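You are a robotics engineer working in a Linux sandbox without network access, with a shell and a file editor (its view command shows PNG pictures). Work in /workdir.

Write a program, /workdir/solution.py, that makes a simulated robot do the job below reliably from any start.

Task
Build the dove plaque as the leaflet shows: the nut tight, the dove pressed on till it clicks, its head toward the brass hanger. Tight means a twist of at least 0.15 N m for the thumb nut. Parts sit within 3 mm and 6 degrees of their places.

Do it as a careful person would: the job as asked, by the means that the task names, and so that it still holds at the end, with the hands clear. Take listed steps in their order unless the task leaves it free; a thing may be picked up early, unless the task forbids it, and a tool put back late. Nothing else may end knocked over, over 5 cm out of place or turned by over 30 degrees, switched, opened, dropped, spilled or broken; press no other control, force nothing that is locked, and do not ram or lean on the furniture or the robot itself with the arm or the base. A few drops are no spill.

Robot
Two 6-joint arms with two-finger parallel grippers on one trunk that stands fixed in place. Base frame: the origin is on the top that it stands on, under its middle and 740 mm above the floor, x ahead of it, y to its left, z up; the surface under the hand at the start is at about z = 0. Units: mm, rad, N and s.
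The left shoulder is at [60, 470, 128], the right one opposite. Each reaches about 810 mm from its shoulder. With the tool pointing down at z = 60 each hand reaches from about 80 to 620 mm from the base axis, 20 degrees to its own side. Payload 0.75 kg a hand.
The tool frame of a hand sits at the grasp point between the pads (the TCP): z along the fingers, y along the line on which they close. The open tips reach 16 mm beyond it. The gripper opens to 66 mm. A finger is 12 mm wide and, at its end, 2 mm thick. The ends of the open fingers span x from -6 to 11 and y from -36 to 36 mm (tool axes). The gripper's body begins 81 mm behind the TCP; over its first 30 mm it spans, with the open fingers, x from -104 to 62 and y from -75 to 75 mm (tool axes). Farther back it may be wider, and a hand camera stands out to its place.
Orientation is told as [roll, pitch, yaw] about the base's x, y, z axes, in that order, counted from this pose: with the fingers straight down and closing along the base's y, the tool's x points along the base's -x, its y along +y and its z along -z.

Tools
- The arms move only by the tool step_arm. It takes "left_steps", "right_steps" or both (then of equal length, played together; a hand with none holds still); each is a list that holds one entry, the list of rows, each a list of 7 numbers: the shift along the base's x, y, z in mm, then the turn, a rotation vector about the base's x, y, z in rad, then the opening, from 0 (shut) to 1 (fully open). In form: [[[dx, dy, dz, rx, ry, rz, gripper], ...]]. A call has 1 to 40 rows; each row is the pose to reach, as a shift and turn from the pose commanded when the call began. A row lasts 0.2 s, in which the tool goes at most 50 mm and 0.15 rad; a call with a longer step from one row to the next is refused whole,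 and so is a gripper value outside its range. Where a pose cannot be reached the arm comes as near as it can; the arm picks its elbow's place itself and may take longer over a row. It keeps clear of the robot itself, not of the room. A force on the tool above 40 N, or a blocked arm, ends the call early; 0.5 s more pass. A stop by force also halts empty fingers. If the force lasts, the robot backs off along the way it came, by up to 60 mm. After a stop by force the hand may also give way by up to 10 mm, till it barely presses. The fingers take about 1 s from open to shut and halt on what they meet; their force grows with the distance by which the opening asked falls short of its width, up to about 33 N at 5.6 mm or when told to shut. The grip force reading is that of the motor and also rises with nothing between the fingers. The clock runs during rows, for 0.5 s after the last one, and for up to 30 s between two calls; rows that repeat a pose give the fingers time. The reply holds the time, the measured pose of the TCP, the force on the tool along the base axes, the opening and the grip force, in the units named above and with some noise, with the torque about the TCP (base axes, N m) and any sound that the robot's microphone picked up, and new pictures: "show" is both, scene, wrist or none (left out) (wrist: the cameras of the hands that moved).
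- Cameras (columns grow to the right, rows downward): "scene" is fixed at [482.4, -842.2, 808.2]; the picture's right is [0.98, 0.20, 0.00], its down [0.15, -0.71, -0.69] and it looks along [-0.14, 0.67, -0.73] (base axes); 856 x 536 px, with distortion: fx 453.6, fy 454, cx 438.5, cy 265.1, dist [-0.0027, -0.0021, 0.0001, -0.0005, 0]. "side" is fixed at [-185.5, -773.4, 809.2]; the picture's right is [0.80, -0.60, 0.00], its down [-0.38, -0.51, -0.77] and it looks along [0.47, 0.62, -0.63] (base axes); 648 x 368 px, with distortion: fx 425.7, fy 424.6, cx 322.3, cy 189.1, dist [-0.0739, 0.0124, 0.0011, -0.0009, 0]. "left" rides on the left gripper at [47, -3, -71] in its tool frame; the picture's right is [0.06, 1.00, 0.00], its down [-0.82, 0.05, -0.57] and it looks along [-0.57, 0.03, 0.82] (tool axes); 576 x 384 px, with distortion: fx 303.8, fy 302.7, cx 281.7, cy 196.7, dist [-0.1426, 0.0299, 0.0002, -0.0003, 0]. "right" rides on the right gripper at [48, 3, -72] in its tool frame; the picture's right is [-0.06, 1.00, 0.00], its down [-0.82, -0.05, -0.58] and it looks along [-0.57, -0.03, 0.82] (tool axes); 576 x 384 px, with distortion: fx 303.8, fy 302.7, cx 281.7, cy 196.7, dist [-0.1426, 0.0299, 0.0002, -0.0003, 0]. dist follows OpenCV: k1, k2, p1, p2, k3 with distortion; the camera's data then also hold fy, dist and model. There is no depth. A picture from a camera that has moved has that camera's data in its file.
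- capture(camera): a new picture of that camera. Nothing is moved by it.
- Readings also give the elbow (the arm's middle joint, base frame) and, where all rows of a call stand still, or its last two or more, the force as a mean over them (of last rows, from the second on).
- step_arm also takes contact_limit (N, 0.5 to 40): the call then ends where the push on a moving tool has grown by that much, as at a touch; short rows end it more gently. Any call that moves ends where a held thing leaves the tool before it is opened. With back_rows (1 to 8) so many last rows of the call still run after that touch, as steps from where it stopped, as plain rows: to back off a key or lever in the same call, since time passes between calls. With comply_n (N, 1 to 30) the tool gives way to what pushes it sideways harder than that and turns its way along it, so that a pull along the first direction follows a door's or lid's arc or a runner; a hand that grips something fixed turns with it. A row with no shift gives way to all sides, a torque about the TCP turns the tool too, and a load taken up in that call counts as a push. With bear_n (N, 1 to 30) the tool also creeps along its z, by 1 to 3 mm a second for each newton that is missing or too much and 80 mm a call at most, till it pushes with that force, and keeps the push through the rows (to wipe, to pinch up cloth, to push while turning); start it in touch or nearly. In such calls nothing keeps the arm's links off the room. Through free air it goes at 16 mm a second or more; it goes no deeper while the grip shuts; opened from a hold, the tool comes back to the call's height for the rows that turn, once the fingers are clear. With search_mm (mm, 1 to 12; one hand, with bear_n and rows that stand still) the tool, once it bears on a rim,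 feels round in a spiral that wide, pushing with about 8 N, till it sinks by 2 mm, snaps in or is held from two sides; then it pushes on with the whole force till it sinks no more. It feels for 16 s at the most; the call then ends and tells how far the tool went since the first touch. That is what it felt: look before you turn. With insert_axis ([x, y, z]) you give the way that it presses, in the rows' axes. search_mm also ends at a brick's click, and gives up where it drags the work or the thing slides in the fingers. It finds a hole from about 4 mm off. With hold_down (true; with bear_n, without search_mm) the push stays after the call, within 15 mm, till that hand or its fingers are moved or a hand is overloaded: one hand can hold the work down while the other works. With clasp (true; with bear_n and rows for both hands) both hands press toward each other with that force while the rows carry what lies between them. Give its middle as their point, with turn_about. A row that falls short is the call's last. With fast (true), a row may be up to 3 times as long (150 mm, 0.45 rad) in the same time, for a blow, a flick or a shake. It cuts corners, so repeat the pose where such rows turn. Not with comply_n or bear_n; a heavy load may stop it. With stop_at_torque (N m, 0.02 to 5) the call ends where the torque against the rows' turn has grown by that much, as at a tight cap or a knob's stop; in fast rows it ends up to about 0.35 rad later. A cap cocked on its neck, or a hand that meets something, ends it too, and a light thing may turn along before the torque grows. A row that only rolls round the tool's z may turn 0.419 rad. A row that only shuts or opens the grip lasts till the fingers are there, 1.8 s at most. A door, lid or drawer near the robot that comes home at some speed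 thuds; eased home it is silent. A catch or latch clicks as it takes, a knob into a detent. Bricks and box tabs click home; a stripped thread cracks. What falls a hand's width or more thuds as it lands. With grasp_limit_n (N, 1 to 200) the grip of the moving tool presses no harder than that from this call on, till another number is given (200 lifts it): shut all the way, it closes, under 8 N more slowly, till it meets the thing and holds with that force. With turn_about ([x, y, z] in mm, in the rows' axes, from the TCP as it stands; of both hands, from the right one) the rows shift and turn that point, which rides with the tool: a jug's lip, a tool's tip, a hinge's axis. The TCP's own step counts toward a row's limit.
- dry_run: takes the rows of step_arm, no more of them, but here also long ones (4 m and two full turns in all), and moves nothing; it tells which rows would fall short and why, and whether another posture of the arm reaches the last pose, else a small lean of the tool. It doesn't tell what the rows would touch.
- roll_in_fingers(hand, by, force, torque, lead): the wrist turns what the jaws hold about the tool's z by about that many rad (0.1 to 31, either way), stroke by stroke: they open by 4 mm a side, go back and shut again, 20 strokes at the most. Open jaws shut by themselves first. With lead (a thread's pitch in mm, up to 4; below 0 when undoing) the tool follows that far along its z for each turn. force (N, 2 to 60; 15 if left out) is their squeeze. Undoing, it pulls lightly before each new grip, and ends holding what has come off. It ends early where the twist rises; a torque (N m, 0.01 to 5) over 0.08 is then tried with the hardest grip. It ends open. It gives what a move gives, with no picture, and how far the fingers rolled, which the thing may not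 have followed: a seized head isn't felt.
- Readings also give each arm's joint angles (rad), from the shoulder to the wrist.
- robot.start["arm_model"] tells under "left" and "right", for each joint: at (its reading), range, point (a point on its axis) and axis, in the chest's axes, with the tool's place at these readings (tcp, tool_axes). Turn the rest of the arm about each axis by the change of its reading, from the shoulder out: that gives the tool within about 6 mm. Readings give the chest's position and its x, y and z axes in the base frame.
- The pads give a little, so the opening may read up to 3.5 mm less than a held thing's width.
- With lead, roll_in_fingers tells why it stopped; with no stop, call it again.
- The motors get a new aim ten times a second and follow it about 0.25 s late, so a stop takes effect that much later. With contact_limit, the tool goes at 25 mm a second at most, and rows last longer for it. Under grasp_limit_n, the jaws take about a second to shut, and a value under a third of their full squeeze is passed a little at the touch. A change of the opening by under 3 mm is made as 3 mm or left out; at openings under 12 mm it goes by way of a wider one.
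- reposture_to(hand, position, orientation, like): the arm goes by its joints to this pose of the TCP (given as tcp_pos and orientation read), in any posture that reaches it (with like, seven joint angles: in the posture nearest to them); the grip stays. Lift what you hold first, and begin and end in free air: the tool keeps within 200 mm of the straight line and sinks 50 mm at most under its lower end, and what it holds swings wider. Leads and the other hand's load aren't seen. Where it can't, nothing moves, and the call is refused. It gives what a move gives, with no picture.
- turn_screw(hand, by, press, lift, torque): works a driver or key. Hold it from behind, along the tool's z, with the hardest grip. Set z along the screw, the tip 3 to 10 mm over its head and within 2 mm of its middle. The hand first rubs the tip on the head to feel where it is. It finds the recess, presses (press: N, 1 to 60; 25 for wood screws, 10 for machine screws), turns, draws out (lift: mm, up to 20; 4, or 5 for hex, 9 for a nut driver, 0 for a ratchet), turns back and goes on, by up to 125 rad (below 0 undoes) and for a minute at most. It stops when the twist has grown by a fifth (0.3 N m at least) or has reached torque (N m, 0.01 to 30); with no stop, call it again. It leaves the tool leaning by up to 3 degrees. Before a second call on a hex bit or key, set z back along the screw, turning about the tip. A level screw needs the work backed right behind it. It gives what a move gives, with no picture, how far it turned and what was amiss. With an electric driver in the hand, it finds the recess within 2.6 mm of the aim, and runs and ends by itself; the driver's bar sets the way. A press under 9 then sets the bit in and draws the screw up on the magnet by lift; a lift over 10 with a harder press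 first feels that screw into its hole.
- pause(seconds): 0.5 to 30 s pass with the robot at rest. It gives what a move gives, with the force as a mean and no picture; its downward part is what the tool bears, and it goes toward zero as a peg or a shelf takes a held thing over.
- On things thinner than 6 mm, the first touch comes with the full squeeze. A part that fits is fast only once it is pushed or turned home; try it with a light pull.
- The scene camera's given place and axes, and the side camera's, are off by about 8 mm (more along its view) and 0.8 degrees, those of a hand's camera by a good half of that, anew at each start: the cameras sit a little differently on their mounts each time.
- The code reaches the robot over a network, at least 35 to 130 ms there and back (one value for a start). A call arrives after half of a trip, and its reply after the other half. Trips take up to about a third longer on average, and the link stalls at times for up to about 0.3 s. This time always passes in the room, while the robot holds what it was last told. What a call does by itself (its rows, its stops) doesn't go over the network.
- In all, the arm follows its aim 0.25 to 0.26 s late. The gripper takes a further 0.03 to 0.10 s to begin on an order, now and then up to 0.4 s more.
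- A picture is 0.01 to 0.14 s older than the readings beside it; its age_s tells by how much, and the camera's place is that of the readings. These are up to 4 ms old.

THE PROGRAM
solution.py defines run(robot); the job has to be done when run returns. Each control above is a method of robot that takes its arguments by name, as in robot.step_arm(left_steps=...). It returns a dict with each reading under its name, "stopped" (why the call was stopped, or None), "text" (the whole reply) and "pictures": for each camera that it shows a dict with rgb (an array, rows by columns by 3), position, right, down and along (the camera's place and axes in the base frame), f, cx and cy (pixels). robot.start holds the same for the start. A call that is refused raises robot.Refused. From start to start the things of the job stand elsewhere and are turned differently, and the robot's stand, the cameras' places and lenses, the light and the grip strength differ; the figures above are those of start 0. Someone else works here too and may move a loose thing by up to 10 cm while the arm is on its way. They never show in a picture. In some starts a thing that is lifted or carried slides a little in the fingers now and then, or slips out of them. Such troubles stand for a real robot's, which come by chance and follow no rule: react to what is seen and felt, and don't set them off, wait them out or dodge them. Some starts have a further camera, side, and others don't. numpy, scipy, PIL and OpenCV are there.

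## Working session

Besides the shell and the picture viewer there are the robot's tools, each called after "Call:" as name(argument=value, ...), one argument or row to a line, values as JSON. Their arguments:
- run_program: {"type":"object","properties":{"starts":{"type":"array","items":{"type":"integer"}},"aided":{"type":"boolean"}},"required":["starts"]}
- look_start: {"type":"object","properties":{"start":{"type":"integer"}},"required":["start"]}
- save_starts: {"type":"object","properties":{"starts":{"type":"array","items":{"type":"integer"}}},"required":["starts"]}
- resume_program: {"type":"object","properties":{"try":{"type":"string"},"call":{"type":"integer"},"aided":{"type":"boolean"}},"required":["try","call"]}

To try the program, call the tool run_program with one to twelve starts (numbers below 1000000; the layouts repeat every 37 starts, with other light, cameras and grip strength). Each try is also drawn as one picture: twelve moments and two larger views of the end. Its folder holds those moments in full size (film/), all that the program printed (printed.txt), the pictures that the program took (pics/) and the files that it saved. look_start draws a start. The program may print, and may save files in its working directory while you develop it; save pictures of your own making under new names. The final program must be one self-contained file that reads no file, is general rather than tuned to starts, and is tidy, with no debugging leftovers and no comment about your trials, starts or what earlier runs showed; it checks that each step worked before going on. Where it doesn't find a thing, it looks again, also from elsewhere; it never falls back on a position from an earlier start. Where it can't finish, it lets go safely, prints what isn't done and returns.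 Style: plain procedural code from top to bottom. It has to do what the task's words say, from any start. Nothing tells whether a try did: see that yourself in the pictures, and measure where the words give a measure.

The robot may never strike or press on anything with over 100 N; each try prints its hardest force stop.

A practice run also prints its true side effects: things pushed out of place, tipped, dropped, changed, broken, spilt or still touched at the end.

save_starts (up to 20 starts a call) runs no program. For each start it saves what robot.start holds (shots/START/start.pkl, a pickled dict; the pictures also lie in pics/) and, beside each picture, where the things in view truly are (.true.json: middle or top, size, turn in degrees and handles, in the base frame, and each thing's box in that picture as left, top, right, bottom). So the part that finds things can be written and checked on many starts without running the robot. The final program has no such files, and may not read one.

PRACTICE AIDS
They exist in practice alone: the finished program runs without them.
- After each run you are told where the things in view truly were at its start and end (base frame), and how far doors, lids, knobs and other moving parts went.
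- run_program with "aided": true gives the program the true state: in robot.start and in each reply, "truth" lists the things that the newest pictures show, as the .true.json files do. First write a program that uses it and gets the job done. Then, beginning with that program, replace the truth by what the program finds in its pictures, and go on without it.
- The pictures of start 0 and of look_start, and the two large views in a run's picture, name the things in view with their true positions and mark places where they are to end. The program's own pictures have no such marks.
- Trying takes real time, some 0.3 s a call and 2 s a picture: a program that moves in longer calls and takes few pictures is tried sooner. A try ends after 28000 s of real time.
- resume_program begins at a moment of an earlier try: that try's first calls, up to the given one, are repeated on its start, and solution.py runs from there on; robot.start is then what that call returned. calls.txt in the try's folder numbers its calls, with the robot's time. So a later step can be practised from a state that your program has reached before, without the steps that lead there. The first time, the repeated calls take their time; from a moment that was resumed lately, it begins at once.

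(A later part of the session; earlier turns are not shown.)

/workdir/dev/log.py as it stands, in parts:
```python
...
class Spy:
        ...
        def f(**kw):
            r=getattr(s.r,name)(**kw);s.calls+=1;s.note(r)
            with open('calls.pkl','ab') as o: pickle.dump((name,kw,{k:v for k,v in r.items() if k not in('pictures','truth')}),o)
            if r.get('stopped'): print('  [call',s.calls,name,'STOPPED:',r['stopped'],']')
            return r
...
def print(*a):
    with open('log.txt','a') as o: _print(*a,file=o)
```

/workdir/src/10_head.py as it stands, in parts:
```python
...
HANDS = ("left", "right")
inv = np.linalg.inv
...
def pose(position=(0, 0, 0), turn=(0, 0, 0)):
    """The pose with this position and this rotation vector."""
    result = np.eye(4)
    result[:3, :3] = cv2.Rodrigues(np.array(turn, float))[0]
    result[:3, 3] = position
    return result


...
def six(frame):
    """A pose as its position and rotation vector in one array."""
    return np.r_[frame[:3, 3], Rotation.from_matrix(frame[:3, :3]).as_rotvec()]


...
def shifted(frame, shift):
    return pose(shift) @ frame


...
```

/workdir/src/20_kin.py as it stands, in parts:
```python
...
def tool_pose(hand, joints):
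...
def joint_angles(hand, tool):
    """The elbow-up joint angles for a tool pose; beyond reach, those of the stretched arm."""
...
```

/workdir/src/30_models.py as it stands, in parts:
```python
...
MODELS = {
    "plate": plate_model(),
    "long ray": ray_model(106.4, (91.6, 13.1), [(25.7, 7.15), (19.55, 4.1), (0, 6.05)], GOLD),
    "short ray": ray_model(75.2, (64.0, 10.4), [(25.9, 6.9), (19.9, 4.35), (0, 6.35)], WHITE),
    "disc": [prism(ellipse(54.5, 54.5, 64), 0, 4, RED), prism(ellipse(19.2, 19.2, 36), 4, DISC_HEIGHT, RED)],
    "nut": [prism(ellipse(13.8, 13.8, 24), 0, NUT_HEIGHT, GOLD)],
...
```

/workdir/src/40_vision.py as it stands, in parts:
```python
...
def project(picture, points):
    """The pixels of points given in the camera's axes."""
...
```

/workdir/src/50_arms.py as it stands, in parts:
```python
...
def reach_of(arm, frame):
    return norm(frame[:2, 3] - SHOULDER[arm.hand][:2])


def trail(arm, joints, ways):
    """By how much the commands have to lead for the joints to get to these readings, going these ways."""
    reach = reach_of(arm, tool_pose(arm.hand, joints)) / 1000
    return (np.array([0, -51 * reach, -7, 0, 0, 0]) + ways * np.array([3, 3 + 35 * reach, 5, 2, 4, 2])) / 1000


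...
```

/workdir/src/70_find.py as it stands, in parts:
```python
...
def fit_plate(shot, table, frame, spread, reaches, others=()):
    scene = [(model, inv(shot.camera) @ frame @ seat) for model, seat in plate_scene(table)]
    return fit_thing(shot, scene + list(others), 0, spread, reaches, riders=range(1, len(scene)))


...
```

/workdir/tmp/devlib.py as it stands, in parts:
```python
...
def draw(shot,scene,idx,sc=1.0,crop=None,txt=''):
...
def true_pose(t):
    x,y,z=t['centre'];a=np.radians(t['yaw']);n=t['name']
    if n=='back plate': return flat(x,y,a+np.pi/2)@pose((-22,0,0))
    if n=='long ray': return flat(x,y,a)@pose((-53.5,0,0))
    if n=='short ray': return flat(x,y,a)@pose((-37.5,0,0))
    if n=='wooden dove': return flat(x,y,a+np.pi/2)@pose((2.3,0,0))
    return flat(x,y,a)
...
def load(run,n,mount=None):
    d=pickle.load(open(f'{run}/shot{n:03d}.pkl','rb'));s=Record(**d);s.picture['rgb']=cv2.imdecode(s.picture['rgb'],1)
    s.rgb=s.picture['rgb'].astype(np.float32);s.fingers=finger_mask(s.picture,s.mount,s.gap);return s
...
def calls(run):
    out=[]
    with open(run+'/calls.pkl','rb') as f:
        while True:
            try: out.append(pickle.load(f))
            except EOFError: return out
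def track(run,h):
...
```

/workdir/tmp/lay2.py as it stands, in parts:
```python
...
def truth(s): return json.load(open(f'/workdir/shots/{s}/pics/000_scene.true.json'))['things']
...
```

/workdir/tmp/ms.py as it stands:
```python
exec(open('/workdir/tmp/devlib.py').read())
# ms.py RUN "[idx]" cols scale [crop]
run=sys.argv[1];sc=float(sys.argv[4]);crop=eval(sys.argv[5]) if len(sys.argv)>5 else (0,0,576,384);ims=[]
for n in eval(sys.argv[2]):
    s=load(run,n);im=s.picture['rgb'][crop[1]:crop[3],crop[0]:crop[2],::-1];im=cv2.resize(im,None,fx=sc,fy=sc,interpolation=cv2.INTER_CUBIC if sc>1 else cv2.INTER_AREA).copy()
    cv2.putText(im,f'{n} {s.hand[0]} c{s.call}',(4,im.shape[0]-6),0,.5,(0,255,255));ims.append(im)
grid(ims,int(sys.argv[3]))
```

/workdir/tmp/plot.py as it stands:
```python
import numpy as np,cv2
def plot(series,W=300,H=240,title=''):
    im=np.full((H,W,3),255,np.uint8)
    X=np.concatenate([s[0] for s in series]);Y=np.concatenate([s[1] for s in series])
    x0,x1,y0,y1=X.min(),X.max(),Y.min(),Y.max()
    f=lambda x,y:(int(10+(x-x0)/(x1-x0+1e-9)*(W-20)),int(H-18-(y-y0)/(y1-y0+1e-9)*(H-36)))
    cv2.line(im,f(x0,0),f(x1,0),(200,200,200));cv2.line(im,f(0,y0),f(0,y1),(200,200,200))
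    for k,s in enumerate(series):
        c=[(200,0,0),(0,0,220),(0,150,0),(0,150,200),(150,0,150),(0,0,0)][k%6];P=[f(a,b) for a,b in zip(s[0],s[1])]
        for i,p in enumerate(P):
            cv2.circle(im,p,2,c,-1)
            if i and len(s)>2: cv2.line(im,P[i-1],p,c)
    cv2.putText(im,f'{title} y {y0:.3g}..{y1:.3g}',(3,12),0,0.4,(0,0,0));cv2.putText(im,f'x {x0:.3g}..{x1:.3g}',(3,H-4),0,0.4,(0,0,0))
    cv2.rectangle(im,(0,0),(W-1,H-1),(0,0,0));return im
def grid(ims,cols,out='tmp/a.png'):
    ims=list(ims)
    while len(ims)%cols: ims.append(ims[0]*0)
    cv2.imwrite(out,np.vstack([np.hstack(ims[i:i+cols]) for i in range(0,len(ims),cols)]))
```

Call:
run_program(
  starts=[37,38,39,40,41,42,43,44,45,46,47,58],
  aided=true,
)

```text
start 37: the program ran to its end; ended at 136 s after 61 calls; force stops 0; side effects: none; picture: runs/014_start37/film.png
truly, at the start (base frame, mm): back plate middle [394.0, 15.0, 31.0], turned -100.0 degrees; long ray middle [169.0, 149.0, 6.0], turned -10.0 degrees; long ray middle [513.0, 484.0, 6.0], turned 20.0 degrees; long ray middle [170.0, 253.0, 6.0], turned -124.0 degrees; long ray middle [392.0, 180.0, 6.0], turned -164.0 degrees; long ray middle [365.0, 297.0, 6.0], turned 161.0 degrees; long ray middle [502.0, 340.0, 6.0], turned -115.0 degrees; short ray middle [336.0, -285.0, 6.0], turned -13.0 degrees; short ray middle [290.0, -160.0, 6.0], turned -61.0 degrees; short ray middle [195.0, -183.0, 6.0], turned -179.0 degrees; short ray middle [301.0, -358.0, 6.0], turned 112.0 degrees; short ray middle [542.0, -207.0, 6.0], turned -98.0 degrees; short ray middle [193.0, -372.0, 6.0], turned -4.0 degrees; clamp disc middle [362.0, -502.0, 9.0], turned -45.0 degrees; thumb nut middle [378.0,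 -224.0, 6.0], turned -165.0 degrees; wooden dove middle [346.0, 426.0, 9.0], turned -44.0 degrees
truly, at the end (base frame, mm): back plate middle [394.0, 15.0, 31.0], turned -100.0 degrees; long ray middle [169.0, 149.0, 6.0], turned -10.0 degrees; long ray middle [513.0, 484.0, 6.0], turned 20.0 degrees; long ray middle [170.0, 253.0, 6.0], turned -124.0 degrees; long ray middle [392.0, 180.0, 6.0], turned -164.0 degrees; long ray middle [365.0, 297.0, 6.0], turned 161.0 degrees; long ray middle [502.0, 340.0, 6.0], turned -115.0 degrees; short ray middle [336.0, -285.0, 6.0], turned -13.0 degrees; short ray middle [290.0, -160.0, 6.0], turned -61.0 degrees; short ray middle [195.0, -183.0, 6.0], turned -179.0 degrees; short ray middle [301.0, -358.0, 6.0], turned 112.0 degrees; short ray middle [542.0, -207.0, 6.0], turned -98.0 degrees; short ray middle [193.0, -372.0, 6.0], turned -4.0 degrees; clamp disc middle [362.0, -502.0, 9.0], turned -45.0 degrees; thumb nut middle [378.0, -224.0, 6.0], turned -165.0 degrees; wooden dove middle [346.0, 426.0, 9.0], turned -44.0 degrees

start 38: the program ran to its end; ended at 145 s after 62 calls; force stops 0; side effects: none; picture: runs/014_start38/film.png
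truly, at the start (base frame, mm): back plate middle [412.0, -43.0, 31.0], turned -80.0 degrees; long ray middle [234.0, 1.0, 6.0], turned 116.0 degrees; long ray middle [183.0, 351.0, 6.0], turned 171.0 degrees; long ray middle [238.0, 162.0, 6.0], turned 179.0 degrees; long ray middle [406.0, 108.0, 6.0], turned 8.0 degrees; long ray middle [405.0, 198.0, 6.0], turned -151.0 degrees; long ray middle [434.0, 286.0, 6.0], turned 18.0 degrees; short ray middle [327.0, -260.0, 6.0], turned -59.0 degrees; short ray middle [424.0, -315.0, 6.0], turned 83.0 degrees; short ray middle [425.0, -228.0, 6.0], turned 173.0 degrees; short ray middle [549.0, -257.0, 6.0], turned 54.0 degrees; short ray middle [212.0, -209.0, 6.0], turned 157.0 degrees; short ray middle [262.0, -418.0, 6.0], turned -140.0 degrees; clamp disc middle [558.0, -398.0, 9.0], turned -139.0 degrees; thumb nut middle [592.0, -516.0, 6.0], turned 97.0 degrees; wooden dove middle [406.0, 432.0, 9.0], turned -116.0 degrees
truly, at the end (base frame, mm): back plate middle [412.0, -43.0, 31.0], turned -80.0 degrees; long ray middle [234.0, 1.0, 6.0], turned 116.0 degrees; long ray middle [183.0, 351.0, 6.0], turned 171.0 degrees; long ray middle [238.0, 162.0, 6.0], turned 179.0 degrees; long ray middle [406.0, 108.0, 6.0], turned 8.0 degrees; long ray middle [405.0, 198.0, 6.0], turned -151.0 degrees; long ray middle [434.0, 286.0, 6.0], turned 18.0 degrees; short ray middle [327.0, -260.0, 6.0], turned -59.0 degrees; short ray middle [424.0, -315.0, 6.0], turned 83.0 degrees; short ray middle [425.0, -228.0, 6.0], turned 173.0 degrees; short ray middle [549.0, -257.0, 6.0], turned 54.0 degrees; short ray middle [212.0, -209.0, 6.0], turned 157.0 degrees; short ray middle [262.0, -418.0, 6.0], turned -140.0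 degrees; clamp disc middle [558.0, -398.0, 9.0], turned -139.0 degrees; thumb nut middle [592.0, -516.0, 6.0], turned 97.0 degrees; wooden dove middle [406.0, 432.0, 9.0], turned -116.0 degrees

start 39: the program ran to its end; ended at 138 s after 61 calls; force stops 0; side effects: none; picture: runs/014_start39/film.png
truly, at the start (base frame, mm): back plate middle [348.0, -37.0, 31.0], turned -77.0 degrees; long ray middle [113.0, 28.0, 6.0], turned 133.0 degrees; long ray middle [195.0, 230.0, 6.0], turned -79.0 degrees; long ray middle [270.0, 400.0, 6.0], turned 151.0 degrees; long ray middle [299.0, 147.0, 6.0], turned -175.0 degrees; long ray middle [339.0, 221.0, 6.0], turned 18.0 degrees; long ray middle [372.0, 300.0, 6.0], turned 23.0 degrees; short ray middle [182.0, -69.0, 6.0], turned 146.0 degrees; short ray middle [338.0, -470.0, 6.0], turned -83.0 degrees; short ray middle [372.0, -216.0, 6.0], turned 18.0 degrees; short ray middle [301.0, -384.0, 6.0], turned 142.0 degrees; short ray middle [515.0, -163.0, 6.0], turned 126.0 degrees; short ray middle [493.0, -262.0, 6.0], turned -177.0 degrees; clamp disc middle [466.0, -459.0, 9.0], turned -103.0 degrees; thumb nut middle [274.0, -220.0, 6.0], turned -33.0 degrees; wooden dove middle [54.0, 299.0, 9.0], turned -126.0 degrees
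truly, at the end (base frame, mm): back plate middle [348.0, -37.0, 31.0], turned -77.0 degrees; long ray middle [113.0, 28.0, 6.0], turned 133.0 degrees; long ray middle [195.0, 230.0, 6.0], turned -79.0 degrees; long ray middle [270.0, 400.0, 6.0], turned 151.0 degrees; long ray middle [299.0, 147.0, 6.0], turned -175.0 degrees; long ray middle [339.0, 221.0, 6.0], turned 18.0 degrees; long ray middle [372.0, 300.0, 6.0], turned 23.0 degrees; short ray middle [182.0, -69.0, 6.0], turned 146.0 degrees; short ray middle [338.0, -470.0, 6.0], turned -83.0 degrees; short ray middle [372.0, -216.0, 6.0], turned 18.0 degrees; short ray middle [301.0, -384.0, 6.0], turned 142.0 degrees; short ray middle [515.0, -163.0, 6.0], turned 126.0 degrees; short ray middle [493.0, -262.0, 6.0], turned -177.0 degrees; clamp disc middle [466.0, -459.0, 9.0], turned -103.0 degrees; thumb nut middle [274.0, -220.0, 6.0], turned -33.0 degrees; wooden dove middle [54.0, 299.0, 9.0], turned -126.0 degrees

start 40: the program ran to its end; ended at 140 s after 62 calls; force stops 0; side effects: none; picture: runs/014_start40/film.png
truly, at the start (base frame, mm): back plate middle [371.0, -60.0, 31.0], turned -76.0 degrees; long ray middle [346.0, 133.0, 6.0], turned 5.0 degrees; long ray middle [126.0, 149.0, 6.0], turned -27.0 degrees; long ray middle [431.0, 95.0, 6.0], turned -164.0 degrees; long ray middle [163.0, -53.0, 6.0], turned -107.0 degrees; long ray middle [353.0, 192.0, 6.0], turned 9.0 degrees; long ray middle [300.0, 281.0, 6.0], turned -1.0 degrees; short ray middle [209.0, -216.0, 6.0], turned -58.0 degrees; short ray middle [421.0, -196.0, 6.0], turned 2.0 degrees; short ray middle [354.0, -498.0, 6.0], turned 137.0 degrees; short ray middle [181.0, -421.0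, 6.0], turned -94.0 degrees; short ray middle [282.0, -341.0, 6.0], turned -15.0 degrees; short ray middle [379.0, -336.0, 6.0], turned 83.0 degrees; clamp disc middle [661.0, -425.0, 9.0], turned 24.0 degrees; thumb nut middle [448.0, -448.0, 6.0], turned 8.0 degrees; wooden dove middle [103.0, 303.0, 9.0], turned -149.0 degrees
truly, at the end (base frame, mm): back plate middle [371.0, -60.0, 31.0], turned -76.0 degrees; long ray middle [346.0, 133.0, 6.0], turned 5.0 degrees; long ray middle [126.0, 149.0, 6.0], turned -27.0 degrees; long ray middle [431.0, 95.0, 6.0], turned -164.0 degrees; long ray middle [163.0, -53.0, 6.0], turned -107.0 degrees; long ray middle [353.0, 192.0, 6.0], turned 9.0 degrees; long ray middle [300.0, 281.0, 6.0], turned -1.0 degrees; short ray middle [209.0, -216.0, 6.0], turned -58.0 degrees; short ray middle [421.0, -196.0, 6.0], turned 2.0 degrees; short ray middle [354.0, -498.0, 6.0], turned 137.0 degrees; short ray middle [181.0, -421.0, 6.0], turned -94.0 degrees; short ray middle [282.0, -341.0, 6.0], turned -15.0 degrees; short ray middle [379.0, -336.0, 6.0], turned 83.0 degrees; clamp disc middle [661.0, -425.0, 9.0], turned 24.0 degrees; thumb nut middle [448.0, -448.0, 6.0], turned 8.0 degrees; wooden dove middle [103.0, 303.0, 9.0], turned -149.0 degrees

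start 41: the program ran to its end; ended at 148 s after 62 calls; force stops 0; side effects: none; picture: runs/014_start41/film.png
truly, at the start (base frame, mm): back plate middle [389.0, -55.0, 31.0], turned -100.0 degrees; long ray middle [308.0, 365.0, 6.0], turned -38.0 degrees; long ray middle [244.0, 132.0, 6.0], turned -46.0 degrees; long ray middle [147.0, 231.0, 6.0], turned -65.0 degrees; long ray middle [630.0, 184.0, 6.0], turned -100.0 degrees; long ray middle [419.0, 178.0, 6.0], turned -30.0 degrees; long ray middle [466.0, 268.0, 6.0], turned -30.0 degrees; short ray middle [247.0, -256.0, 6.0], turned -69.0 degrees; short ray middle [176.0, -61.0, 6.0], turned -17.0 degrees; short ray middle [121.0, -255.0, 6.0], turned -22.0 degrees; short ray middle [383.0, -255.0, 6.0], turned 123.0 degrees; short ray middle [464.0, -436.0, 6.0], turned -91.0 degrees; short ray middle [307.0, -173.0, 6.0], turned 171.0 degrees; clamp disc middle [366.0, -405.0, 9.0], turned -168.0 degrees; thumb nut middle [454.0, -295.0, 6.0], turned -161.0 degrees; wooden dove middle [495.0, 380.0, 9.0], turned -98.0 degrees
truly, at the end (base frame, mm): back plate middle [389.0, -55.0, 31.0], turned -100.0 degrees; long ray middle [308.0, 365.0, 6.0], turned -38.0 degrees; long ray middle [244.0, 132.0, 6.0], turned -46.0 degrees; long ray middle [147.0, 231.0, 6.0], turned -65.0 degrees; long ray middle [630.0, 184.0, 6.0], turned -100.0 degrees; long ray middle [419.0, 178.0, 6.0], turned -30.0 degrees; long ray middle [466.0, 268.0, 6.0], turned -30.0 degrees; short ray middle [247.0, -256.0, 6.0], turned -69.0 degrees; short ray middle [176.0, -61.0, 6.0], turned -17.0 degrees; short ray middle [121.0, -255.0, 6.0], turned -22.0 degrees; short ray middle [383.0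, -255.0, 6.0], turned 123.0 degrees; short ray middle [464.0, -436.0, 6.0], turned -91.0 degrees; short ray middle [307.0, -173.0, 6.0], turned 171.0 degrees; clamp disc middle [366.0, -405.0, 9.0], turned -168.0 degrees; thumb nut middle [454.0, -295.0, 6.0], turned -161.0 degrees; wooden dove middle [495.0, 380.0, 9.0], turned -98.0 degrees

start 42: the program ran to its end; ended at 144 s after 62 calls; force stops 0; side effects: none; picture: runs/014_start42/film.png
truly, at the start (base frame, mm): back plate middle [279.0, 46.0, 31.0], turned -124.0 degrees; long ray middle [351.0, 505.0, 6.0], turned -14.0 degrees; long ray middle [195.0, 298.0, 6.0], turned 178.0 degrees; long ray middle [304.0, 389.0, 6.0], turned -42.0 degrees; long ray middle [421.0, 161.0, 6.0], turned -33.0 degrees; long ray middle [309.0, 210.0, 6.0], turned 0.0 degrees; long ray middle [359.0, 278.0, 6.0], turned -35.0 degrees; short ray middle [95.0, 101.0, 6.0], turned -45.0 degrees; short ray middle [246.0, -108.0, 6.0], turned -12.0 degrees; short ray middle [184.0, -184.0, 6.0], turned 25.0 degrees; short ray middle [84.0, -45.0, 6.0], turned 104.0 degrees; short ray middle [43.0, -214.0, 6.0], turned -29.0 degrees; short ray middle [162.0, -255.0, 6.0], turned -24.0 degrees; clamp disc middle [-53.0, -299.0, 9.0], turned 115.0 degrees; thumb nut middle [162.0, -61.0, 6.0], turned 105.0 degrees; wooden dove middle [664.0, 364.0, 9.0], turned -81.0 degrees
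truly, at the end (base frame, mm): back plate middle [279.0, 46.0, 31.0], turned -124.0 degrees; long ray middle [351.0, 505.0, 6.0], turned -14.0 degrees; long ray middle [195.0, 298.0, 6.0], turned 178.0 degrees; long ray middle [304.0, 389.0, 6.0], turned -42.0 degrees; long ray middle [421.0, 161.0, 6.0], turned -33.0 degrees; long ray middle [309.0, 210.0, 6.0], turned 0.0 degrees; long ray middle [359.0, 278.0, 6.0], turned -35.0 degrees; short ray middle [95.0, 101.0, 6.0], turned -45.0 degrees; short ray middle [246.0, -108.0, 6.0], turned -12.0 degrees; short ray middle [184.0, -184.0, 6.0], turned 25.0 degrees; short ray middle [84.0, -45.0, 6.0], turned 104.0 degrees; short ray middle [43.0, -214.0, 6.0], turned -29.0 degrees; short ray middle [162.0, -255.0, 6.0], turned -24.0 degrees; clamp disc middle [-53.0, -299.0, 9.0], turned 115.0 degrees; thumb nut middle [162.0, -61.0, 6.0], turned 105.0 degrees; wooden dove middle [664.0, 364.0, 9.0], turned -81.0 degrees

start 43: the program ran to its end; ended at 124 s after 60 calls; force stops 0; side effects: none; picture: runs/014_start43/film.png
truly, at the start (base frame, mm): back plate middle [387.0, -11.0, 31.0], turned 73.0 degrees; long ray middle [472.0, 206.0, 6.0], turned -94.0 degrees; long ray middle [272.0, 163.0, 6.0], turned 16.0 degrees; long ray middle [322.0, 366.0, 6.0], turned -166.0 degrees; long ray middle [318.0, 242.0, 6.0], turned -171.0 degrees; long ray middle [418.0, 194.0, 6.0], turned 100.0 degrees; long ray middle [549.0, 234.0, 6.0], turned 104.0 degrees; short ray middle [582.0, -349.0, 6.0], turned -87.0 degrees; short ray middle [237.0, -461.0, 6.0], turned -36.0 degrees; short ray middle [196.0, -253.0, 6.0], turned 68.0 degrees; short ray middle [332.0, -385.0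, 6.0], turned -52.0 degrees; short ray middle [396.0, -202.0, 6.0], turned 62.0 degrees; short ray middle [460.0, -299.0, 6.0], turned 14.0 degrees; clamp disc middle [567.0, -535.0, 9.0], turned -142.0 degrees; thumb nut middle [189.0, -116.0, 6.0], turned 170.0 degrees; wooden dove middle [502.0, 426.0, 9.0], turned 70.0 degrees
truly, at the end (base frame, mm): back plate middle [387.0, -11.0, 31.0], turned 73.0 degrees; long ray middle [472.0, 206.0, 6.0], turned -94.0 degrees; long ray middle [272.0, 163.0, 6.0], turned 16.0 degrees; long ray middle [322.0, 366.0, 6.0], turned -166.0 degrees; long ray middle [318.0, 242.0, 6.0], turned -171.0 degrees; long ray middle [418.0, 194.0, 6.0], turned 100.0 degrees; long ray middle [549.0, 234.0, 6.0], turned 104.0 degrees; short ray middle [582.0, -349.0, 6.0], turned -87.0 degrees; short ray middle [237.0, -461.0, 6.0], turned -36.0 degrees; short ray middle [196.0, -253.0, 6.0], turned 68.0 degrees; short ray middle [332.0, -385.0, 6.0], turned -52.0 degrees; short ray middle [396.0, -202.0, 6.0], turned 62.0 degrees; short ray middle [460.0, -299.0, 6.0], turned 14.0 degrees; clamp disc middle [567.0, -535.0, 9.0], turned -142.0 degrees; thumb nut middle [189.0, -116.0, 6.0], turned 170.0 degrees; wooden dove middle [502.0, 426.0, 9.0], turned 70.0 degrees

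start 44: the program ran to its end; ended at 131 s after 59 calls; force stops 0; side effects: none; picture: runs/014_start44/film.png
truly, at the start (base frame, mm): back plate middle [432.0, -114.0, 31.0], turned -87.0 degrees; long ray middle [313.0, 90.0, 6.0], turned 55.0 degrees; long ray middle [204.0, 307.0, 6.0], turned 112.0 degrees; long ray middle [310.0, 257.0, 6.0], turned -8.0 degrees; long ray middle [449.0, 57.0, 6.0], turned -111.0 degrees; long ray middle [481.0, 153.0, 6.0], turned 2.0 degrees; long ray middle [380.0, 198.0, 6.0], turned 4.0 degrees; short ray middle [223.0, -229.0, 6.0], turned -136.0 degrees; short ray middle [91.0, -235.0, 6.0], turned 23.0 degrees; short ray middle [490.0, -413.0, 6.0], turned 75.0 degrees; short ray middle [235.0, -8.0, 6.0], turned -83.0 degrees; short ray middle [335.0, -358.0, 6.0], turned 140.0 degrees; short ray middle [639.0, -387.0, 6.0], turned 78.0 degrees; clamp disc middle [370.0, -544.0, 9.0], turned 105.0 degrees; thumb nut middle [413.0, -330.0, 6.0], turned 116.0 degrees; wooden dove middle [487.0, 361.0, 9.0], turned -149.0 degrees
truly, at the end (base frame, mm): back plate middle [432.0, -114.0, 31.0], turned -87.0 degrees; long ray middle [313.0, 90.0, 6.0], turned 55.0 degrees; long ray middle [204.0, 307.0, 6.0], turned 112.0 degrees; long ray middle [310.0, 257.0, 6.0], turned -8.0 degrees; long ray middle [449.0, 57.0, 6.0], turned -111.0 degrees; long ray middle [481.0, 153.0, 6.0], turned 2.0 degrees; long ray middle [380.0, 198.0, 6.0], turned 4.0 degrees; short ray middle [223.0, -229.0, 6.0], turned -136.0 degrees; short ray middle [91.0, -235.0, 6.0], turned 23.0 degrees; short ray middle [490.0, -413.0, 6.0], turned 75.0 degrees; short ray middle [235.0, -8.0, 6.0], turned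 -83.0 degrees; short ray middle [335.0, -358.0, 6.0], turned 140.0 degrees; short ray middle [639.0, -387.0, 6.0], turned 78.0 degrees; clamp disc middle [370.0, -544.0, 9.0], turned 105.0 degrees; thumb nut middle [413.0, -330.0, 6.0], turned 116.0 degrees; wooden dove middle [487.0, 361.0, 9.0], turned -149.0 degrees

start 45: the program ran to its end; ended at 139 s after 61 calls; force stops 0; side effects: none; picture: runs/014_start45/film.png
truly, at the start (base frame, mm): back plate middle [367.0, 84.0, 31.0], turned -106.0 degrees; long ray middle [276.0, 248.0, 6.0], turned -23.0 degrees; long ray middle [448.0, 510.0, 6.0], turned -28.0 degrees; long ray middle [257.0, 344.0, 6.0], turned 143.0 degrees; long ray middle [454.0, 229.0, 6.0], turned -34.0 degrees; long ray middle [569.0, 358.0, 6.0], turned -95.0 degrees; long ray middle [408.0, 404.0, 6.0], turned -130.0 degrees; short ray middle [179.0, -379.0, 6.0], turned -6.0 degrees; short ray middle [262.0, -223.0, 6.0], turned -73.0 degrees; short ray middle [384.0, -86.0, 6.0], turned -53.0 degrees; short ray middle [266.0, -75.0, 6.0], turned -25.0 degrees; short ray middle [25.0, -102.0, 6.0], turned -70.0 degrees; short ray middle [159.0, -185.0, 6.0], turned 166.0 degrees; clamp disc middle [356.0, -287.0, 9.0], turned 78.0 degrees; thumb nut middle [162.0, -109.0, 6.0], turned -84.0 degrees; wooden dove middle [623.0, 511.0, 9.0], turned -61.0 degrees
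truly, at the end (base frame, mm): back plate middle [367.0, 84.0, 31.0], turned -106.0 degrees; long ray middle [276.0, 248.0, 6.0], turned -23.0 degrees; long ray middle [448.0, 510.0, 6.0], turned -28.0 degrees; long ray middle [257.0, 344.0, 6.0], turned 143.0 degrees; long ray middle [454.0, 229.0, 6.0], turned -34.0 degrees; long ray middle [569.0, 358.0, 6.0], turned -95.0 degrees; long ray middle [408.0, 404.0, 6.0], turned -130.0 degrees; short ray middle [179.0, -379.0, 6.0], turned -6.0 degrees; short ray middle [262.0, -223.0, 6.0], turned -73.0 degrees; short ray middle [384.0, -86.0, 6.0], turned -53.0 degrees; short ray middle [266.0, -75.0, 6.0], turned -25.0 degrees; short ray middle [25.0, -102.0, 6.0], turned -70.0 degrees; short ray middle [159.0, -185.0, 6.0], turned 166.0 degrees; clamp disc middle [356.0, -287.0, 9.0], turned 78.0 degrees; thumb nut middle [162.0, -109.0, 6.0], turned -84.0 degrees; wooden dove middle [623.0, 511.0, 9.0], turned -61.0 degrees

start 46: the program ran to its end; ended at 136 s after 61 calls; force stops 0; side effects: none; picture: runs/014_start46/film.png
truly, at the start (base frame, mm): back plate middle [378.0, 37.0, 31.0], turned -79.0 degrees; long ray middle [240.0, 238.0, 6.0], turned -44.0 degrees; long ray middle [80.0, 126.0, 6.0], turned -55.0 degrees; long ray middle [72.0, 323.0, 6.0], turned 23.0 degrees; long ray middle [361.0, 192.0, 6.0], turned 12.0 degrees; long ray middle [356.0, 305.0, 6.0], turned 98.0 degrees; long ray middle [451.0, 244.0, 6.0], turned -94.0 degrees; short ray middle [203.0, -314.0, 6.0], turned -34.0 degrees; short ray middle [176.0, -80.0, 6.0], turned 28.0 degrees; short ray middle [275.0, -184.0, 6.0], turned 101.0 degrees; short ray middle [181.0, 43.0, 6.0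], turned 117.0 degrees; short ray middle [497.0, -216.0, 6.0], turned -97.0 degrees; short ray middle [355.0, -144.0, 6.0], turned -13.0 degrees; clamp disc middle [639.0, -305.0, 9.0], turned -129.0 degrees; thumb nut middle [340.0, -209.0, 6.0], turned 135.0 degrees; wooden dove middle [429.0, 387.0, 9.0], turned 96.0 degrees
truly, at the end (base frame, mm): back plate middle [378.0, 37.0, 31.0], turned -79.0 degrees; long ray middle [240.0, 238.0, 6.0], turned -44.0 degrees; long ray middle [80.0, 126.0, 6.0], turned -55.0 degrees; long ray middle [72.0, 323.0, 6.0], turned 23.0 degrees; long ray middle [361.0, 192.0, 6.0], turned 12.0 degrees; long ray middle [356.0, 305.0, 6.0], turned 98.0 degrees; long ray middle [451.0, 244.0, 6.0], turned -94.0 degrees; short ray middle [203.0, -314.0, 6.0], turned -34.0 degrees; short ray middle [176.0, -80.0, 6.0], turned 28.0 degrees; short ray middle [275.0, -184.0, 6.0], turned 101.0 degrees; short ray middle [181.0, 43.0, 6.0], turned 117.0 degrees; short ray middle [497.0, -216.0, 6.0], turned -97.0 degrees; short ray middle [355.0, -144.0, 6.0], turned -13.0 degrees; clamp disc middle [639.0, -305.0, 9.0], turned -129.0 degrees; thumb nut middle [340.0, -209.0, 6.0], turned 135.0 degrees; wooden dove middle [429.0, 387.0, 9.0], turned 96.0 degrees

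start 47: the program ran to its end; ended at 139 s after 61 calls; force stops 0; side effects: none; picture: runs/014_start47/film.png
truly, at the start (base frame, mm): back plate middle [302.0, -60.0, 31.0], turned -88.0 degrees; long ray middle [196.0, 81.0, 6.0], turned 31.0 degrees; long ray middle [119.0, 139.0, 6.0], turned -177.0 degrees; long ray middle [395.0, 190.0, 6.0], turned -166.0 degrees; long ray middle [351.0, 119.0, 6.0], turned 21.0 degrees; long ray middle [275.0, 267.0, 6.0], turned 116.0 degrees; long ray middle [110.0, 281.0, 6.0], turned -100.0 degrees; short ray middle [144.0, -349.0, 6.0], turned 80.0 degrees; short ray middle [631.0, -522.0, 6.0], turned -1.0 degrees; short ray middle [383.0, -274.0, 6.0], turned -100.0 degrees; short ray middle [132.0, -166.0, 6.0], turned 66.0 degrees; short ray middle [534.0, -126.0, 6.0], turned 128.0 degrees; short ray middle [462.0, -426.0, 6.0], turned 8.0 degrees; clamp disc middle [613.0, -380.0, 9.0], turned -87.0 degrees; thumb nut middle [323.0, -351.0, 6.0], turned -174.0 degrees; wooden dove middle [426.0, 307.0, 9.0], turned 90.0 degrees
truly, at the end (base frame, mm): back plate middle [302.0, -60.0, 31.0], turned -88.0 degrees; long ray middle [196.0, 81.0, 6.0], turned 31.0 degrees; long ray middle [119.0, 139.0, 6.0], turned -177.0 degrees; long ray middle [395.0, 190.0, 6.0], turned -166.0 degrees; long ray middle [351.0, 119.0, 6.0], turned 21.0 degrees; long ray middle [275.0, 267.0, 6.0], turned 116.0 degrees; long ray middle [110.0, 281.0, 6.0], turned -100.0 degrees; short ray middle [144.0, -349.0, 6.0], turned 80.0 degrees; short ray middle [631.0, -522.0, 6.0], turned -1.0 degrees; short ray middle [383.0, -274.0, 6.0], turned -100.0 degrees; short ray middle [132.0, -166.0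, 6.0], turned 66.0 degrees; short ray middle [534.0, -126.0, 6.0], turned 128.0 degrees; short ray middle [462.0, -426.0, 6.0], turned 8.0 degrees; clamp disc middle [613.0, -380.0, 9.0], turned -87.0 degrees; thumb nut middle [323.0, -351.0, 6.0], turned -174.0 degrees; wooden dove middle [426.0, 307.0, 9.0], turned 90.0 degrees

start 58: the program ran to its end; ended at 127 s after 59 calls; force stops 0; side effects: none; picture: runs/014_start58/film.png
truly, at the start (base frame, mm): back plate middle [370.0, -193.0, 31.0], turned -3.0 degrees; long ray middle [222.0, 10.0, 6.0], turned 82.0 degrees; long ray middle [379.0, 5.0, 6.0], turned -38.0 degrees; long ray middle [236.0, 119.0, 6.0], turned -169.0 degrees; long ray middle [376.0, 135.0, 6.0], turned 33.0 degrees; long ray middle [515.0, 26.0, 6.0], turned -92.0 degrees; long ray middle [174.0, 252.0, 6.0], turned -34.0 degrees; short ray middle [361.0, -392.0, 6.0], turned 21.0 degrees; short ray middle [174.0, -114.0, 6.0], turned -80.0 degrees; short ray middle [197.0, -192.0, 6.0], turned -2.0 degrees; short ray middle [195.0, -260.0, 6.0], turned -135.0 degrees; short ray middle [454.0, -561.0, 6.0], turned -150.0 degrees; short ray middle [159.0, -374.0, 6.0], turned 86.0 degrees; clamp disc middle [265.0, -562.0, 9.0], turned 150.0 degrees; thumb nut middle [285.0, -353.0, 6.0], turned -147.0 degrees; wooden dove middle [459.0, 288.0, 9.0], turned -100.0 degrees
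truly, at the end (base frame, mm): back plate middle [370.0, -193.0, 31.0], turned -3.0 degrees; long ray middle [222.0, 10.0, 6.0], turned 82.0 degrees; long ray middle [379.0, 5.0, 6.0], turned -38.0 degrees; long ray middle [236.0, 119.0, 6.0], turned -169.0 degrees; long ray middle [376.0, 135.0, 6.0], turned 33.0 degrees; long ray middle [515.0, 26.0, 6.0], turned -92.0 degrees; long ray middle [174.0, 252.0, 6.0], turned -34.0 degrees; short ray middle [361.0, -392.0, 6.0], turned 21.0 degrees; short ray middle [174.0, -114.0, 6.0], turned -80.0 degrees; short ray middle [197.0, -192.0, 6.0], turned -2.0 degrees; short ray middle [195.0, -260.0, 6.0], turned -135.0 degrees; short ray middle [454.0, -561.0, 6.0], turned -150.0 degrees; short ray middle [159.0, -374.0, 6.0], turned 86.0 degrees; clamp disc middle [265.0, -562.0, 9.0], turned 150.0 degrees; thumb nut middle [285.0, -353.0, 6.0], turned -147.0 degrees; wooden dove middle [459.0, 288.0, 9.0], turned -100.0 degrees
```

```bash
cd /workdir; for d in runs/014_*; do echo $d $(grep -a -E "calibration|views" $d/log.txt | cut -c1-100); done; head -8 runs/014_start37/log.txt; python3 tmp/ms.py runs/014_start42 "range(2,16)" 4 0.7
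```

```text
runs/014_start37 calibration 14 cost 13.7 [1.44 0.75 1.1 1.26 1.44 1.38 0.8 1.81 1.21 1.63 0.68 0.7 1.46 0.96] [ 0
runs/014_start38 calibration 14 cost 16.1 [1.54 1.16 0.88 2.09 0.99 1.71 1.14 0.87 1.27 1.27 0.88 1.55 1.24 1.15] [ 0
runs/014_start39 calibration 14 cost 43.8 [1.08 1.95 1.22 3.38 1.32 1.97 1.78 2.11 2.55 3.13 2.72 3.15 1.79 0.88] [ 0
runs/014_start40 calibration 12 cost 72.5 [6.98 4.02 2.06 5.77 3.38 1.23 1.84 1.5 0.81 0.97 1.18 1.03] [-0.54 -0.04
runs/014_start41 calibration 14 cost 16.1 [1.26 0.95 1.19 1.92 0.45 1.59 0.59 1. 1.31 1.27 0.4 1.12 1.29 0.86] [ 0
runs/014_start42 calibration 14 cost 22.0 [1.15 1.01 2.05 2.62 1.75 1.48 1.54 1.11 0.56 0.97 1.9 0.78 1.23 0.58] [-0
runs/014_start43 calibration 14 cost 24.8 [1.27 1.36 2.67 2.38 0.71 1.42 1.74 1.56 1.09 1.56 1.95 0.98 1.4 1.17] [ 0
runs/014_start44 calibration 13 cost 39.8 [1.37 1.74 0.87 2.37 1.6 0.85 2.06 2.69 3.29 2.69 2.73 1.93 2.03] [ 0.61 -
runs/014_start45 calibration 14 cost 44.8 [1.51 1.9 2.93 4.09 3.12 2.11 2.09 1.41 2.79 0.58 1.45 0.58 2.09 2.16] [-0
runs/014_start46 calibration 13 cost 22.6 [1.42 1.12 1.73 1.56 1.83 1.08 1.06 0.97 1.84 1.62 0.84 0.9 1.35] [-0.05
runs/014_start47 calibration 14 cost 33.7 [1.45 1.99 1.87 2.73 1.25 1.66 1.84 1.06 1.38 1.9 1.92 1.2 0.61 2.55] [-0
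runs/014_start58 calibration 13 cost 25.6 [1.29 1.56 0.85 1.53 1.36 1.43 0.62 1.44 2.61 1.71 1.83 2.29 2.42] [-0.47 -
miss [-3.49  0.51 10.  ] [ -2.82  -5.4  -35.87  12.78  50.84 -12.58]
miss [0.27 2.39 5.8 ] [ 17.59  -3.42 -15.87 -30.14  16.65  33.55]
miss [0.3  1.91 3.  ] [  7.72  -7.44  -2.88 -12.56   4.79   7.27]
miss [ 4.54 -1.24 -0.8 ] [ 20.8    7.77  -6.69 -19.55   8.22  30.25]
miss [ 1.07  0.88 -0.7 ] [ 3.02 -2.63  3.73  0.87  0.14 -1.14]
miss [-0.77  2.06  0.6 ] [ -0.82  -6.19   2.01   4.78   4.28 -16.08]
miss [-0.52 -1.09  1.9 ] [-5.61 -0.28 -5.92  2.37  4.98 -6.32]
miss [-3.29 -1.31 11.7 ] [ 14.03 -10.29 -30.58 -49.27  36.38  43.88]
```

View /workdir/tmp/a.png

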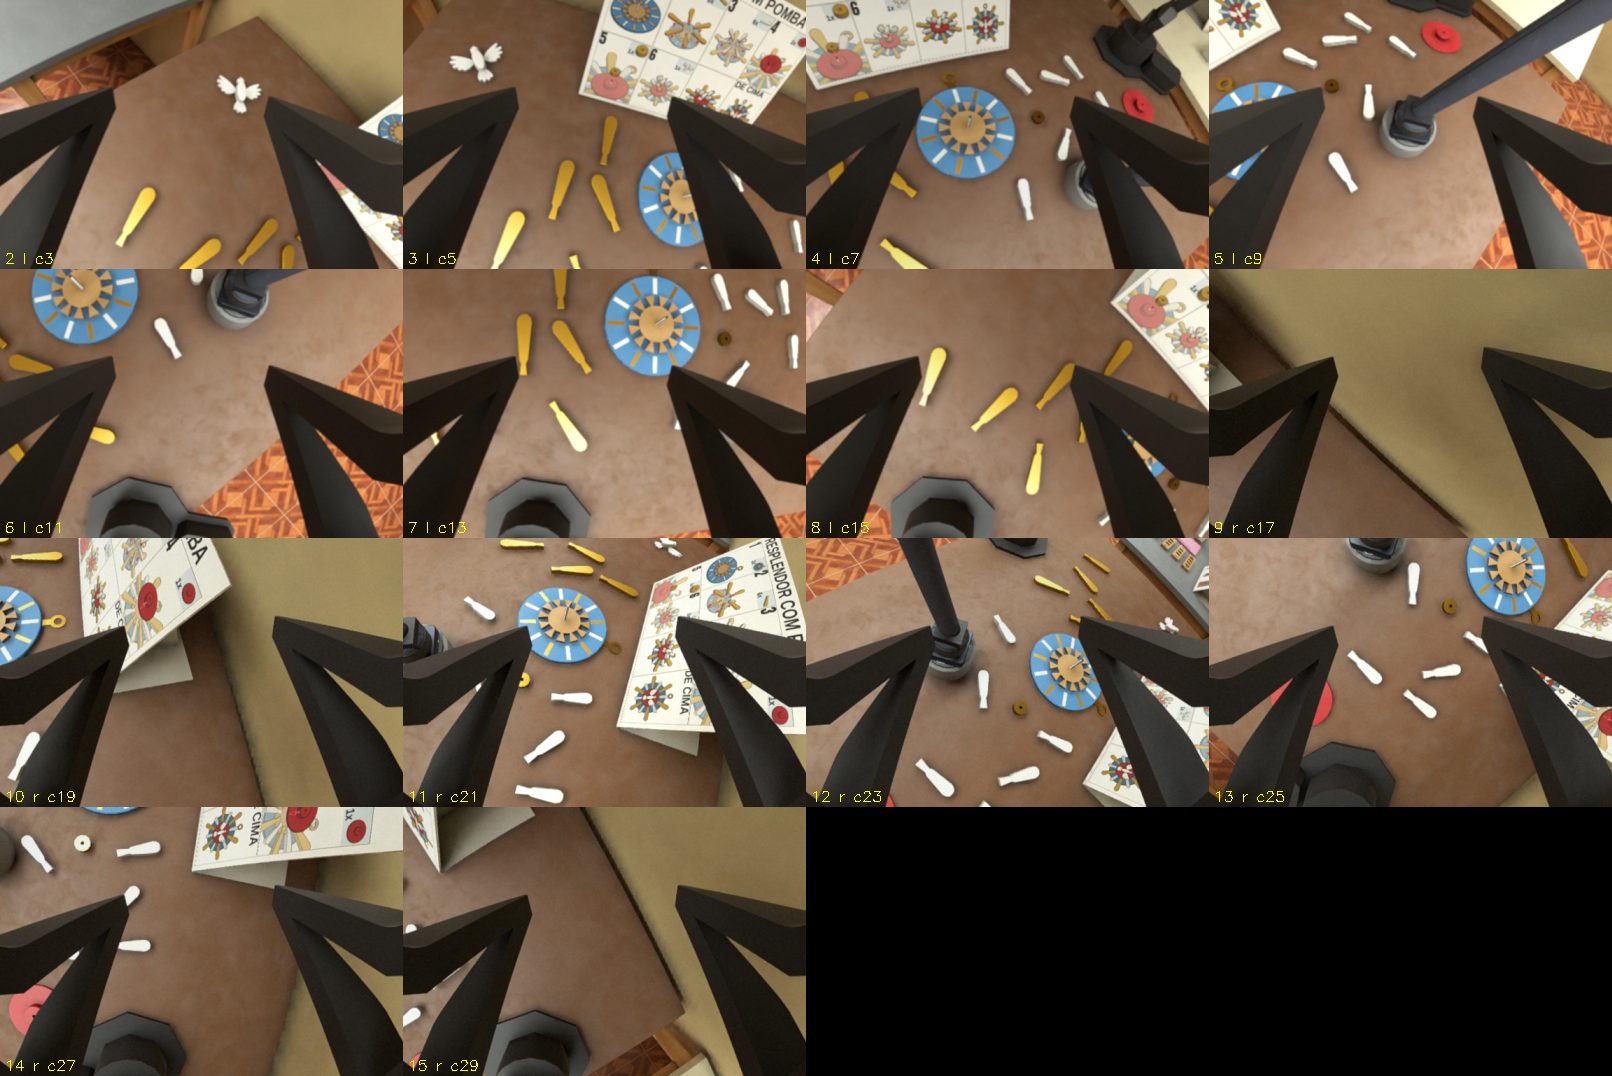

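```bash
cd /workdir && cat dev/exp5.py | head -20; cat > tmp/g1.py <<'E'
exec(open('/workdir/tmp/devlib.py').read())
for st in (37,38,39,42,45,58):
  for h in HANDS:
    tr=track(f'runs/014_start{st}',h);a=Record(hand=h)
    C=calls(f'runs/014_start{st}')
    def res(x):
        out=[]
        for i,c,q,r,n in tr[1:]:
            T=shifted(tool_pose(h,c),x[:3])@pose(turn=x[3:]/1000)
            out.append((joint_angles(h,T)-q-trail(a,q,0))*1000)
        return np.array(out)
    s=least_squares(lambda x:(res(x)/[3,12,5,2,4,2]).ravel(),np.zeros(6),loss='soft_l1');x=s.x
    T0=shifted(tool_pose(h,tr[0][2]),x[:3])@pose(turn=x[3:]/1000)
    print(st,h,x,'lead0',(joint_angles(h,T0)-tr[0][2])*1000,'r',reach_of(a,T0).round(),'rms',np.sqrt((res(x)**2).mean(0)).round(),C[0][2][h+'_orientation'],C[0][2][h+'_contact_force'])
E
python3 tmp/g1.py
```

```text
def run(robot):
    robot=Spy(robot)
    arms=[new_arm(robot,h) for h in HANDS]
    rng=np.random.default_rng(2)
    for arm in arms: park(arm,None)
    for arm,s in zip(arms,(1,-1)):
        def P(r,a,z,roll): return pose(SHOULDER[arm.hand]*(1,1,0),(0,0,a))@pose((r,0,z))@DOWN@flat(0,0,roll)
        for k in range(6):
            if not move(arm,raised(arm.tool,20*(-1)**k),contact_limit=0.5): break
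        roll=0
        for k in range(16):
            roll=np.clip(roll+rng.uniform(-1.5,1.5),-2.9,2.9);r=rng.uniform(200,560);a=s*rng.uniform(0.9,1.4)
            move(arm,P(r,a,rng.uniform(110,150),roll))
            move(arm,P(r,a,70,roll))
            if k%4==0:
                for j in (1,2,4):
                    q=arm.joints+arm.lead
                    for d in ([8,16,24,16,0,-16,-32,-40,-48,-56,-64] if j==1 else [10,20,10,0,-10,-20,-30,0]):
                        send(arm,[q+np.eye(6)[j]*d/1000])
37 left [ -0.13   0.42   5.71   5.18 -17.84  -2.22] lead0 [  0.53 -11.39  -5.69   0.83  -1.47  -1.56] r 352.0 rms [ 5. 20. 15.  6.  9.  8.] [0.005, 0.009, -0.002] [0.2, 0.6, -0.2]
37 right [ -1.28  -1.01  10.77 -20.49 -11.26   0.16] lead0 [ -0.19 -21.58  -0.62   2.79  -1.02   0.44] r 490.0 rms [ 4. 14. 11.  5.  5.  8.] [-0.013, 0.007, -0.002] [0.9, 0.5, -0.7]
38 left [ -0.99  -0.81   7.78  12.81 -13.88   2.14] lead0 [ -2.85 -13.87  -7.02  -0.48   2.01  -0.68] r 409.0 rms [ 8. 16. 12.  9.  6. 11.] [0.011, 0.01, 0.0] [0.1, -0.2, -0.3]
38 right [ -0.49  -1.72  10.08 -19.63 -14.56   3.13] lead0 [ -1.92 -19.04  -6.03   0.78   0.64   1.38] r 435.0 rms [ 6. 16. 20.  7. 13.  8.] [-0.01, 0.009, 0.002] [0.6, 0.2, -0.1]
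39 left [ -0.62  -0.05   4.95   7.06 -14.82  -0.18] lead0 [ -1.74 -12.31  -2.68   1.2   -1.38  -1.95] r 337.0 rms [ 4. 14.  9.  4.  6.  5.] [0.002, 0.011, 0.0] [-0.8, 0.4, -0.5]
39 right [ -0.26  -1.19  11.28 -18.79 -12.65   2.89] lead0 [ -1.5  -15.42 -13.47   1.06   6.26   1.65] r 475.0 rms [ 3. 14.  9.  3.  5.  4.] [-0.01, 0.008, 0.002] [-0.4, -1.0, 0.7]
42 left [ -0.93  -1.26   5.29   2.14 -13.43  -0.96] lead0 [ -7.38  -4.32 -13.74   4.05   5.05  -7.1 ] r 312.0 rms [ 7. 18. 12.  7. 10.  8.] [0.005, 0.009, 0.0] [-0.6, 0.7, -0.2]
42 right [  0.28  -1.22  12.07 -23.47 -10.76   1.29] lead0 [ -1.83 -19.15  -7.57   0.81   0.91  -0.3 ] r 516.0 rms [ 5. 15. 10.  5.  8.  7.] [-0.014, 0.007, 0.0] [-1.0, -0.3, 0.1]
45 left [ -1.25   0.81   4.24   3.3  -11.75  -3.82] lead0 [ 2.43 -9.3  -5.3  -0.84  2.42 -1.56] r 289.0 rms [ 3. 12.  8.  4.  6.  5.] [0.004, 0.009, 0.0] [-1.0, 0.0, -0.7]
45 right [  0.26  -1.17  12.44 -24.94  -9.37   0.71] lead0 [ -2.42 -18.1  -10.49   2.73   2.07  -0.83] r 522.0 rms [ 4. 18.  7.  6.  5.  7.] [-0.014, 0.005, 0.002] [-1.2, -3.4, -1.8]
58 left [ -0.82   0.39   7.35  17.42 -16.58   0.28] lead0 [ -1.9  -19.68   3.7    2.11  -7.98  -1.52] r 429.0 rms [ 5. 17. 10.  3.  6.  5.] [0.012, 0.009, 0.0] [-0.6, 0.1, -0.6]
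58 right [ -0.17  -0.34   6.84 -10.79 -18.08   2.9 ] lead0 [ -0.71 -15.77  -1.24   0.38  -4.04   2.14] r 410.0 rms [ 99.  49.  69. 110.  85. 386.] [-0.009, 0.01, 0.0] [0.1, 0.2, 0.2]
```

```bash
cd /workdir && grep -A3 calib runs/014_start40/log.txt runs/014_start45/log.txt runs/014_start39/log.txt | cut -c1-330; cat > tmp/g2.py <<'E'
exec(open('/workdir/tmp/devlib.py').read())
ims=[]
for st in (40,45):
    run=f'runs/014_start{st}';cal=pickle.load(open(run+'/cal.pkl','rb'))
    for n in (16,17,18,19,20,22):
        s=load(run,n);S,E,M=cal[s.hand];s.camera=S@tool_pose(s.hand,s.joints+E)@M;P=true_pose(s.truth[0])
        t=Record(plate=P,fitted=[]);f=fit_plate(s,t,P,[30,30,30,.1,.1,.1],(7,5,3,1.5))
        c=project(s.picture,f.frame[:3,3]).astype(int);c=np.clip(c,(130,110),(446,274))
        ims.append(draw(s,[(MODELS['plate'],f.frame)],[0],1.5,(c[0]-130,c[1]-110,c[0]+130,c[1]+110),f'{st} {n} {f.share:.2f}')[:329,:389]);print(st,n,f.share,f.count,six(inv(P)@s.camera@f.frame)*[1,1,1,1000,1000,1000])
grid(ims,4)
E
python3 tmp/g2.py
```

```text
runs/014_start40/log.txt:calibration 12 cost 72.5 [6.98 4.02 2.06 5.77 3.38 1.23 1.84 1.5  0.81 0.97 1.18 1.03] [-0.54 -0.04 -0.02  1.52  1.59 -0.33  0.77 -0.67  2.25 -0.28 -0.12 -0.45  0.02 -0.15  0.71  2.26  0.04  0.66 -0.04  0.02 -0.64  0.63  0.35 -0.25 -0.52  0.7  -0.3   0.36  0.44 -0.02  0.16 -0.17 -0.02
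runs/014_start40/log.txt-  0.18 -0.08 -0.09  0.  ]
runs/014_start40/log.txt-[342.81 -63.55   0.     0.     0.     0.24]
--
runs/014_start45/log.txt:calibration 14 cost 44.8 [1.51 1.9  2.93 4.09 3.12 2.11 2.09 1.41 2.79 0.58 1.45 0.58 2.09 2.16] [-0.21 -0.07 -0.15  0.28 -1.23  0.33 -0.51 -1.06  1.99  0.18  0.37  0.53 -0.08  0.25 -0.21  0.68 -1.13 -0.22 -0.11  0.    0.69 -1.33  2.04 -0.04 -0.54  1.   -0.45  0.23  0.57  0.07 -0.28 -0.3   0.36
runs/014_start45/log.txt- -0.19 -0.01  0.31 -0.43]
runs/014_start45/log.txt-[351.93  90.48   0.     0.     0.    -0.28]
--
runs/014_start39/log.txt:calibration 14 cost 43.8 [1.08 1.95 1.22 3.38 1.32 1.97 1.78 2.11 2.55 3.13 2.72 3.15 1.79 0.88] [ 0.89 -0.38 -0.05 -1.86  0.1   1.23  0.45 -0.45  1.35  0.38 -0.5  -0.33  0.26  0.34 -0.19 -0.7   0.27  0.63  0.8  -0.54 -1.01 -0.15 -0.68  0.3  -0.94  1.25 -0.39 -0.08 -0.31 -0.27 -0.34 -0.65  0.01
runs/014_start39/log.txt- -1.78  0.15 -0.06  0.22]
runs/014_start39/log.txt-[327.03 -44.23   0.     0.     0.     0.23]
40 16 0.989065606361829 995 [-6.22  1.76  1.37 -4.06  1.1  -3.09]
40 17 0.926812585499316 1355 [-5.53  3.76  0.54  0.35  0.31  3.7 ]
40 18 0.9169701383831027 1259 [-5.26  2.67  2.13 -1.38 -0.26  1.23]
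40 19 0.9388440860215054 1397 [-5.83  2.2   0.91 -0.97 -0.77  1.63]
40 20 0.9363008442056792 1220 [-5.91  3.93  0.39  0.15 -0.82 -2.11]
40 22 0.9655436447166922 1261 [-5.97  4.06 -0.67  1.48  0.13 -0.04]
45 16 0.9690966719492868 1223 [ 5.87  2.14 -0.28 -1.28 -0.93 -0.82]
45 17 0.9118055555555555 1313 [ 6.2   1.87  0.05 -1.84 -1.6  -3.09]
45 18 0.9013778100072516 1243 [ 4.84  2.07  0.    1.63  2.22 -4.18]
45 19 0.9119837508463101 1347 [ 6.12  2.23  1.31  1.64 -1.05 -2.14]
45 20 0.9025641025641026 1232 [ 5.29  2.   -0.67  1.95  2.41 -2.  ]
45 22 0.9975609756097561 1227 [ 5.43  2.38  0.2   0.66  3.19 -1.28]
```

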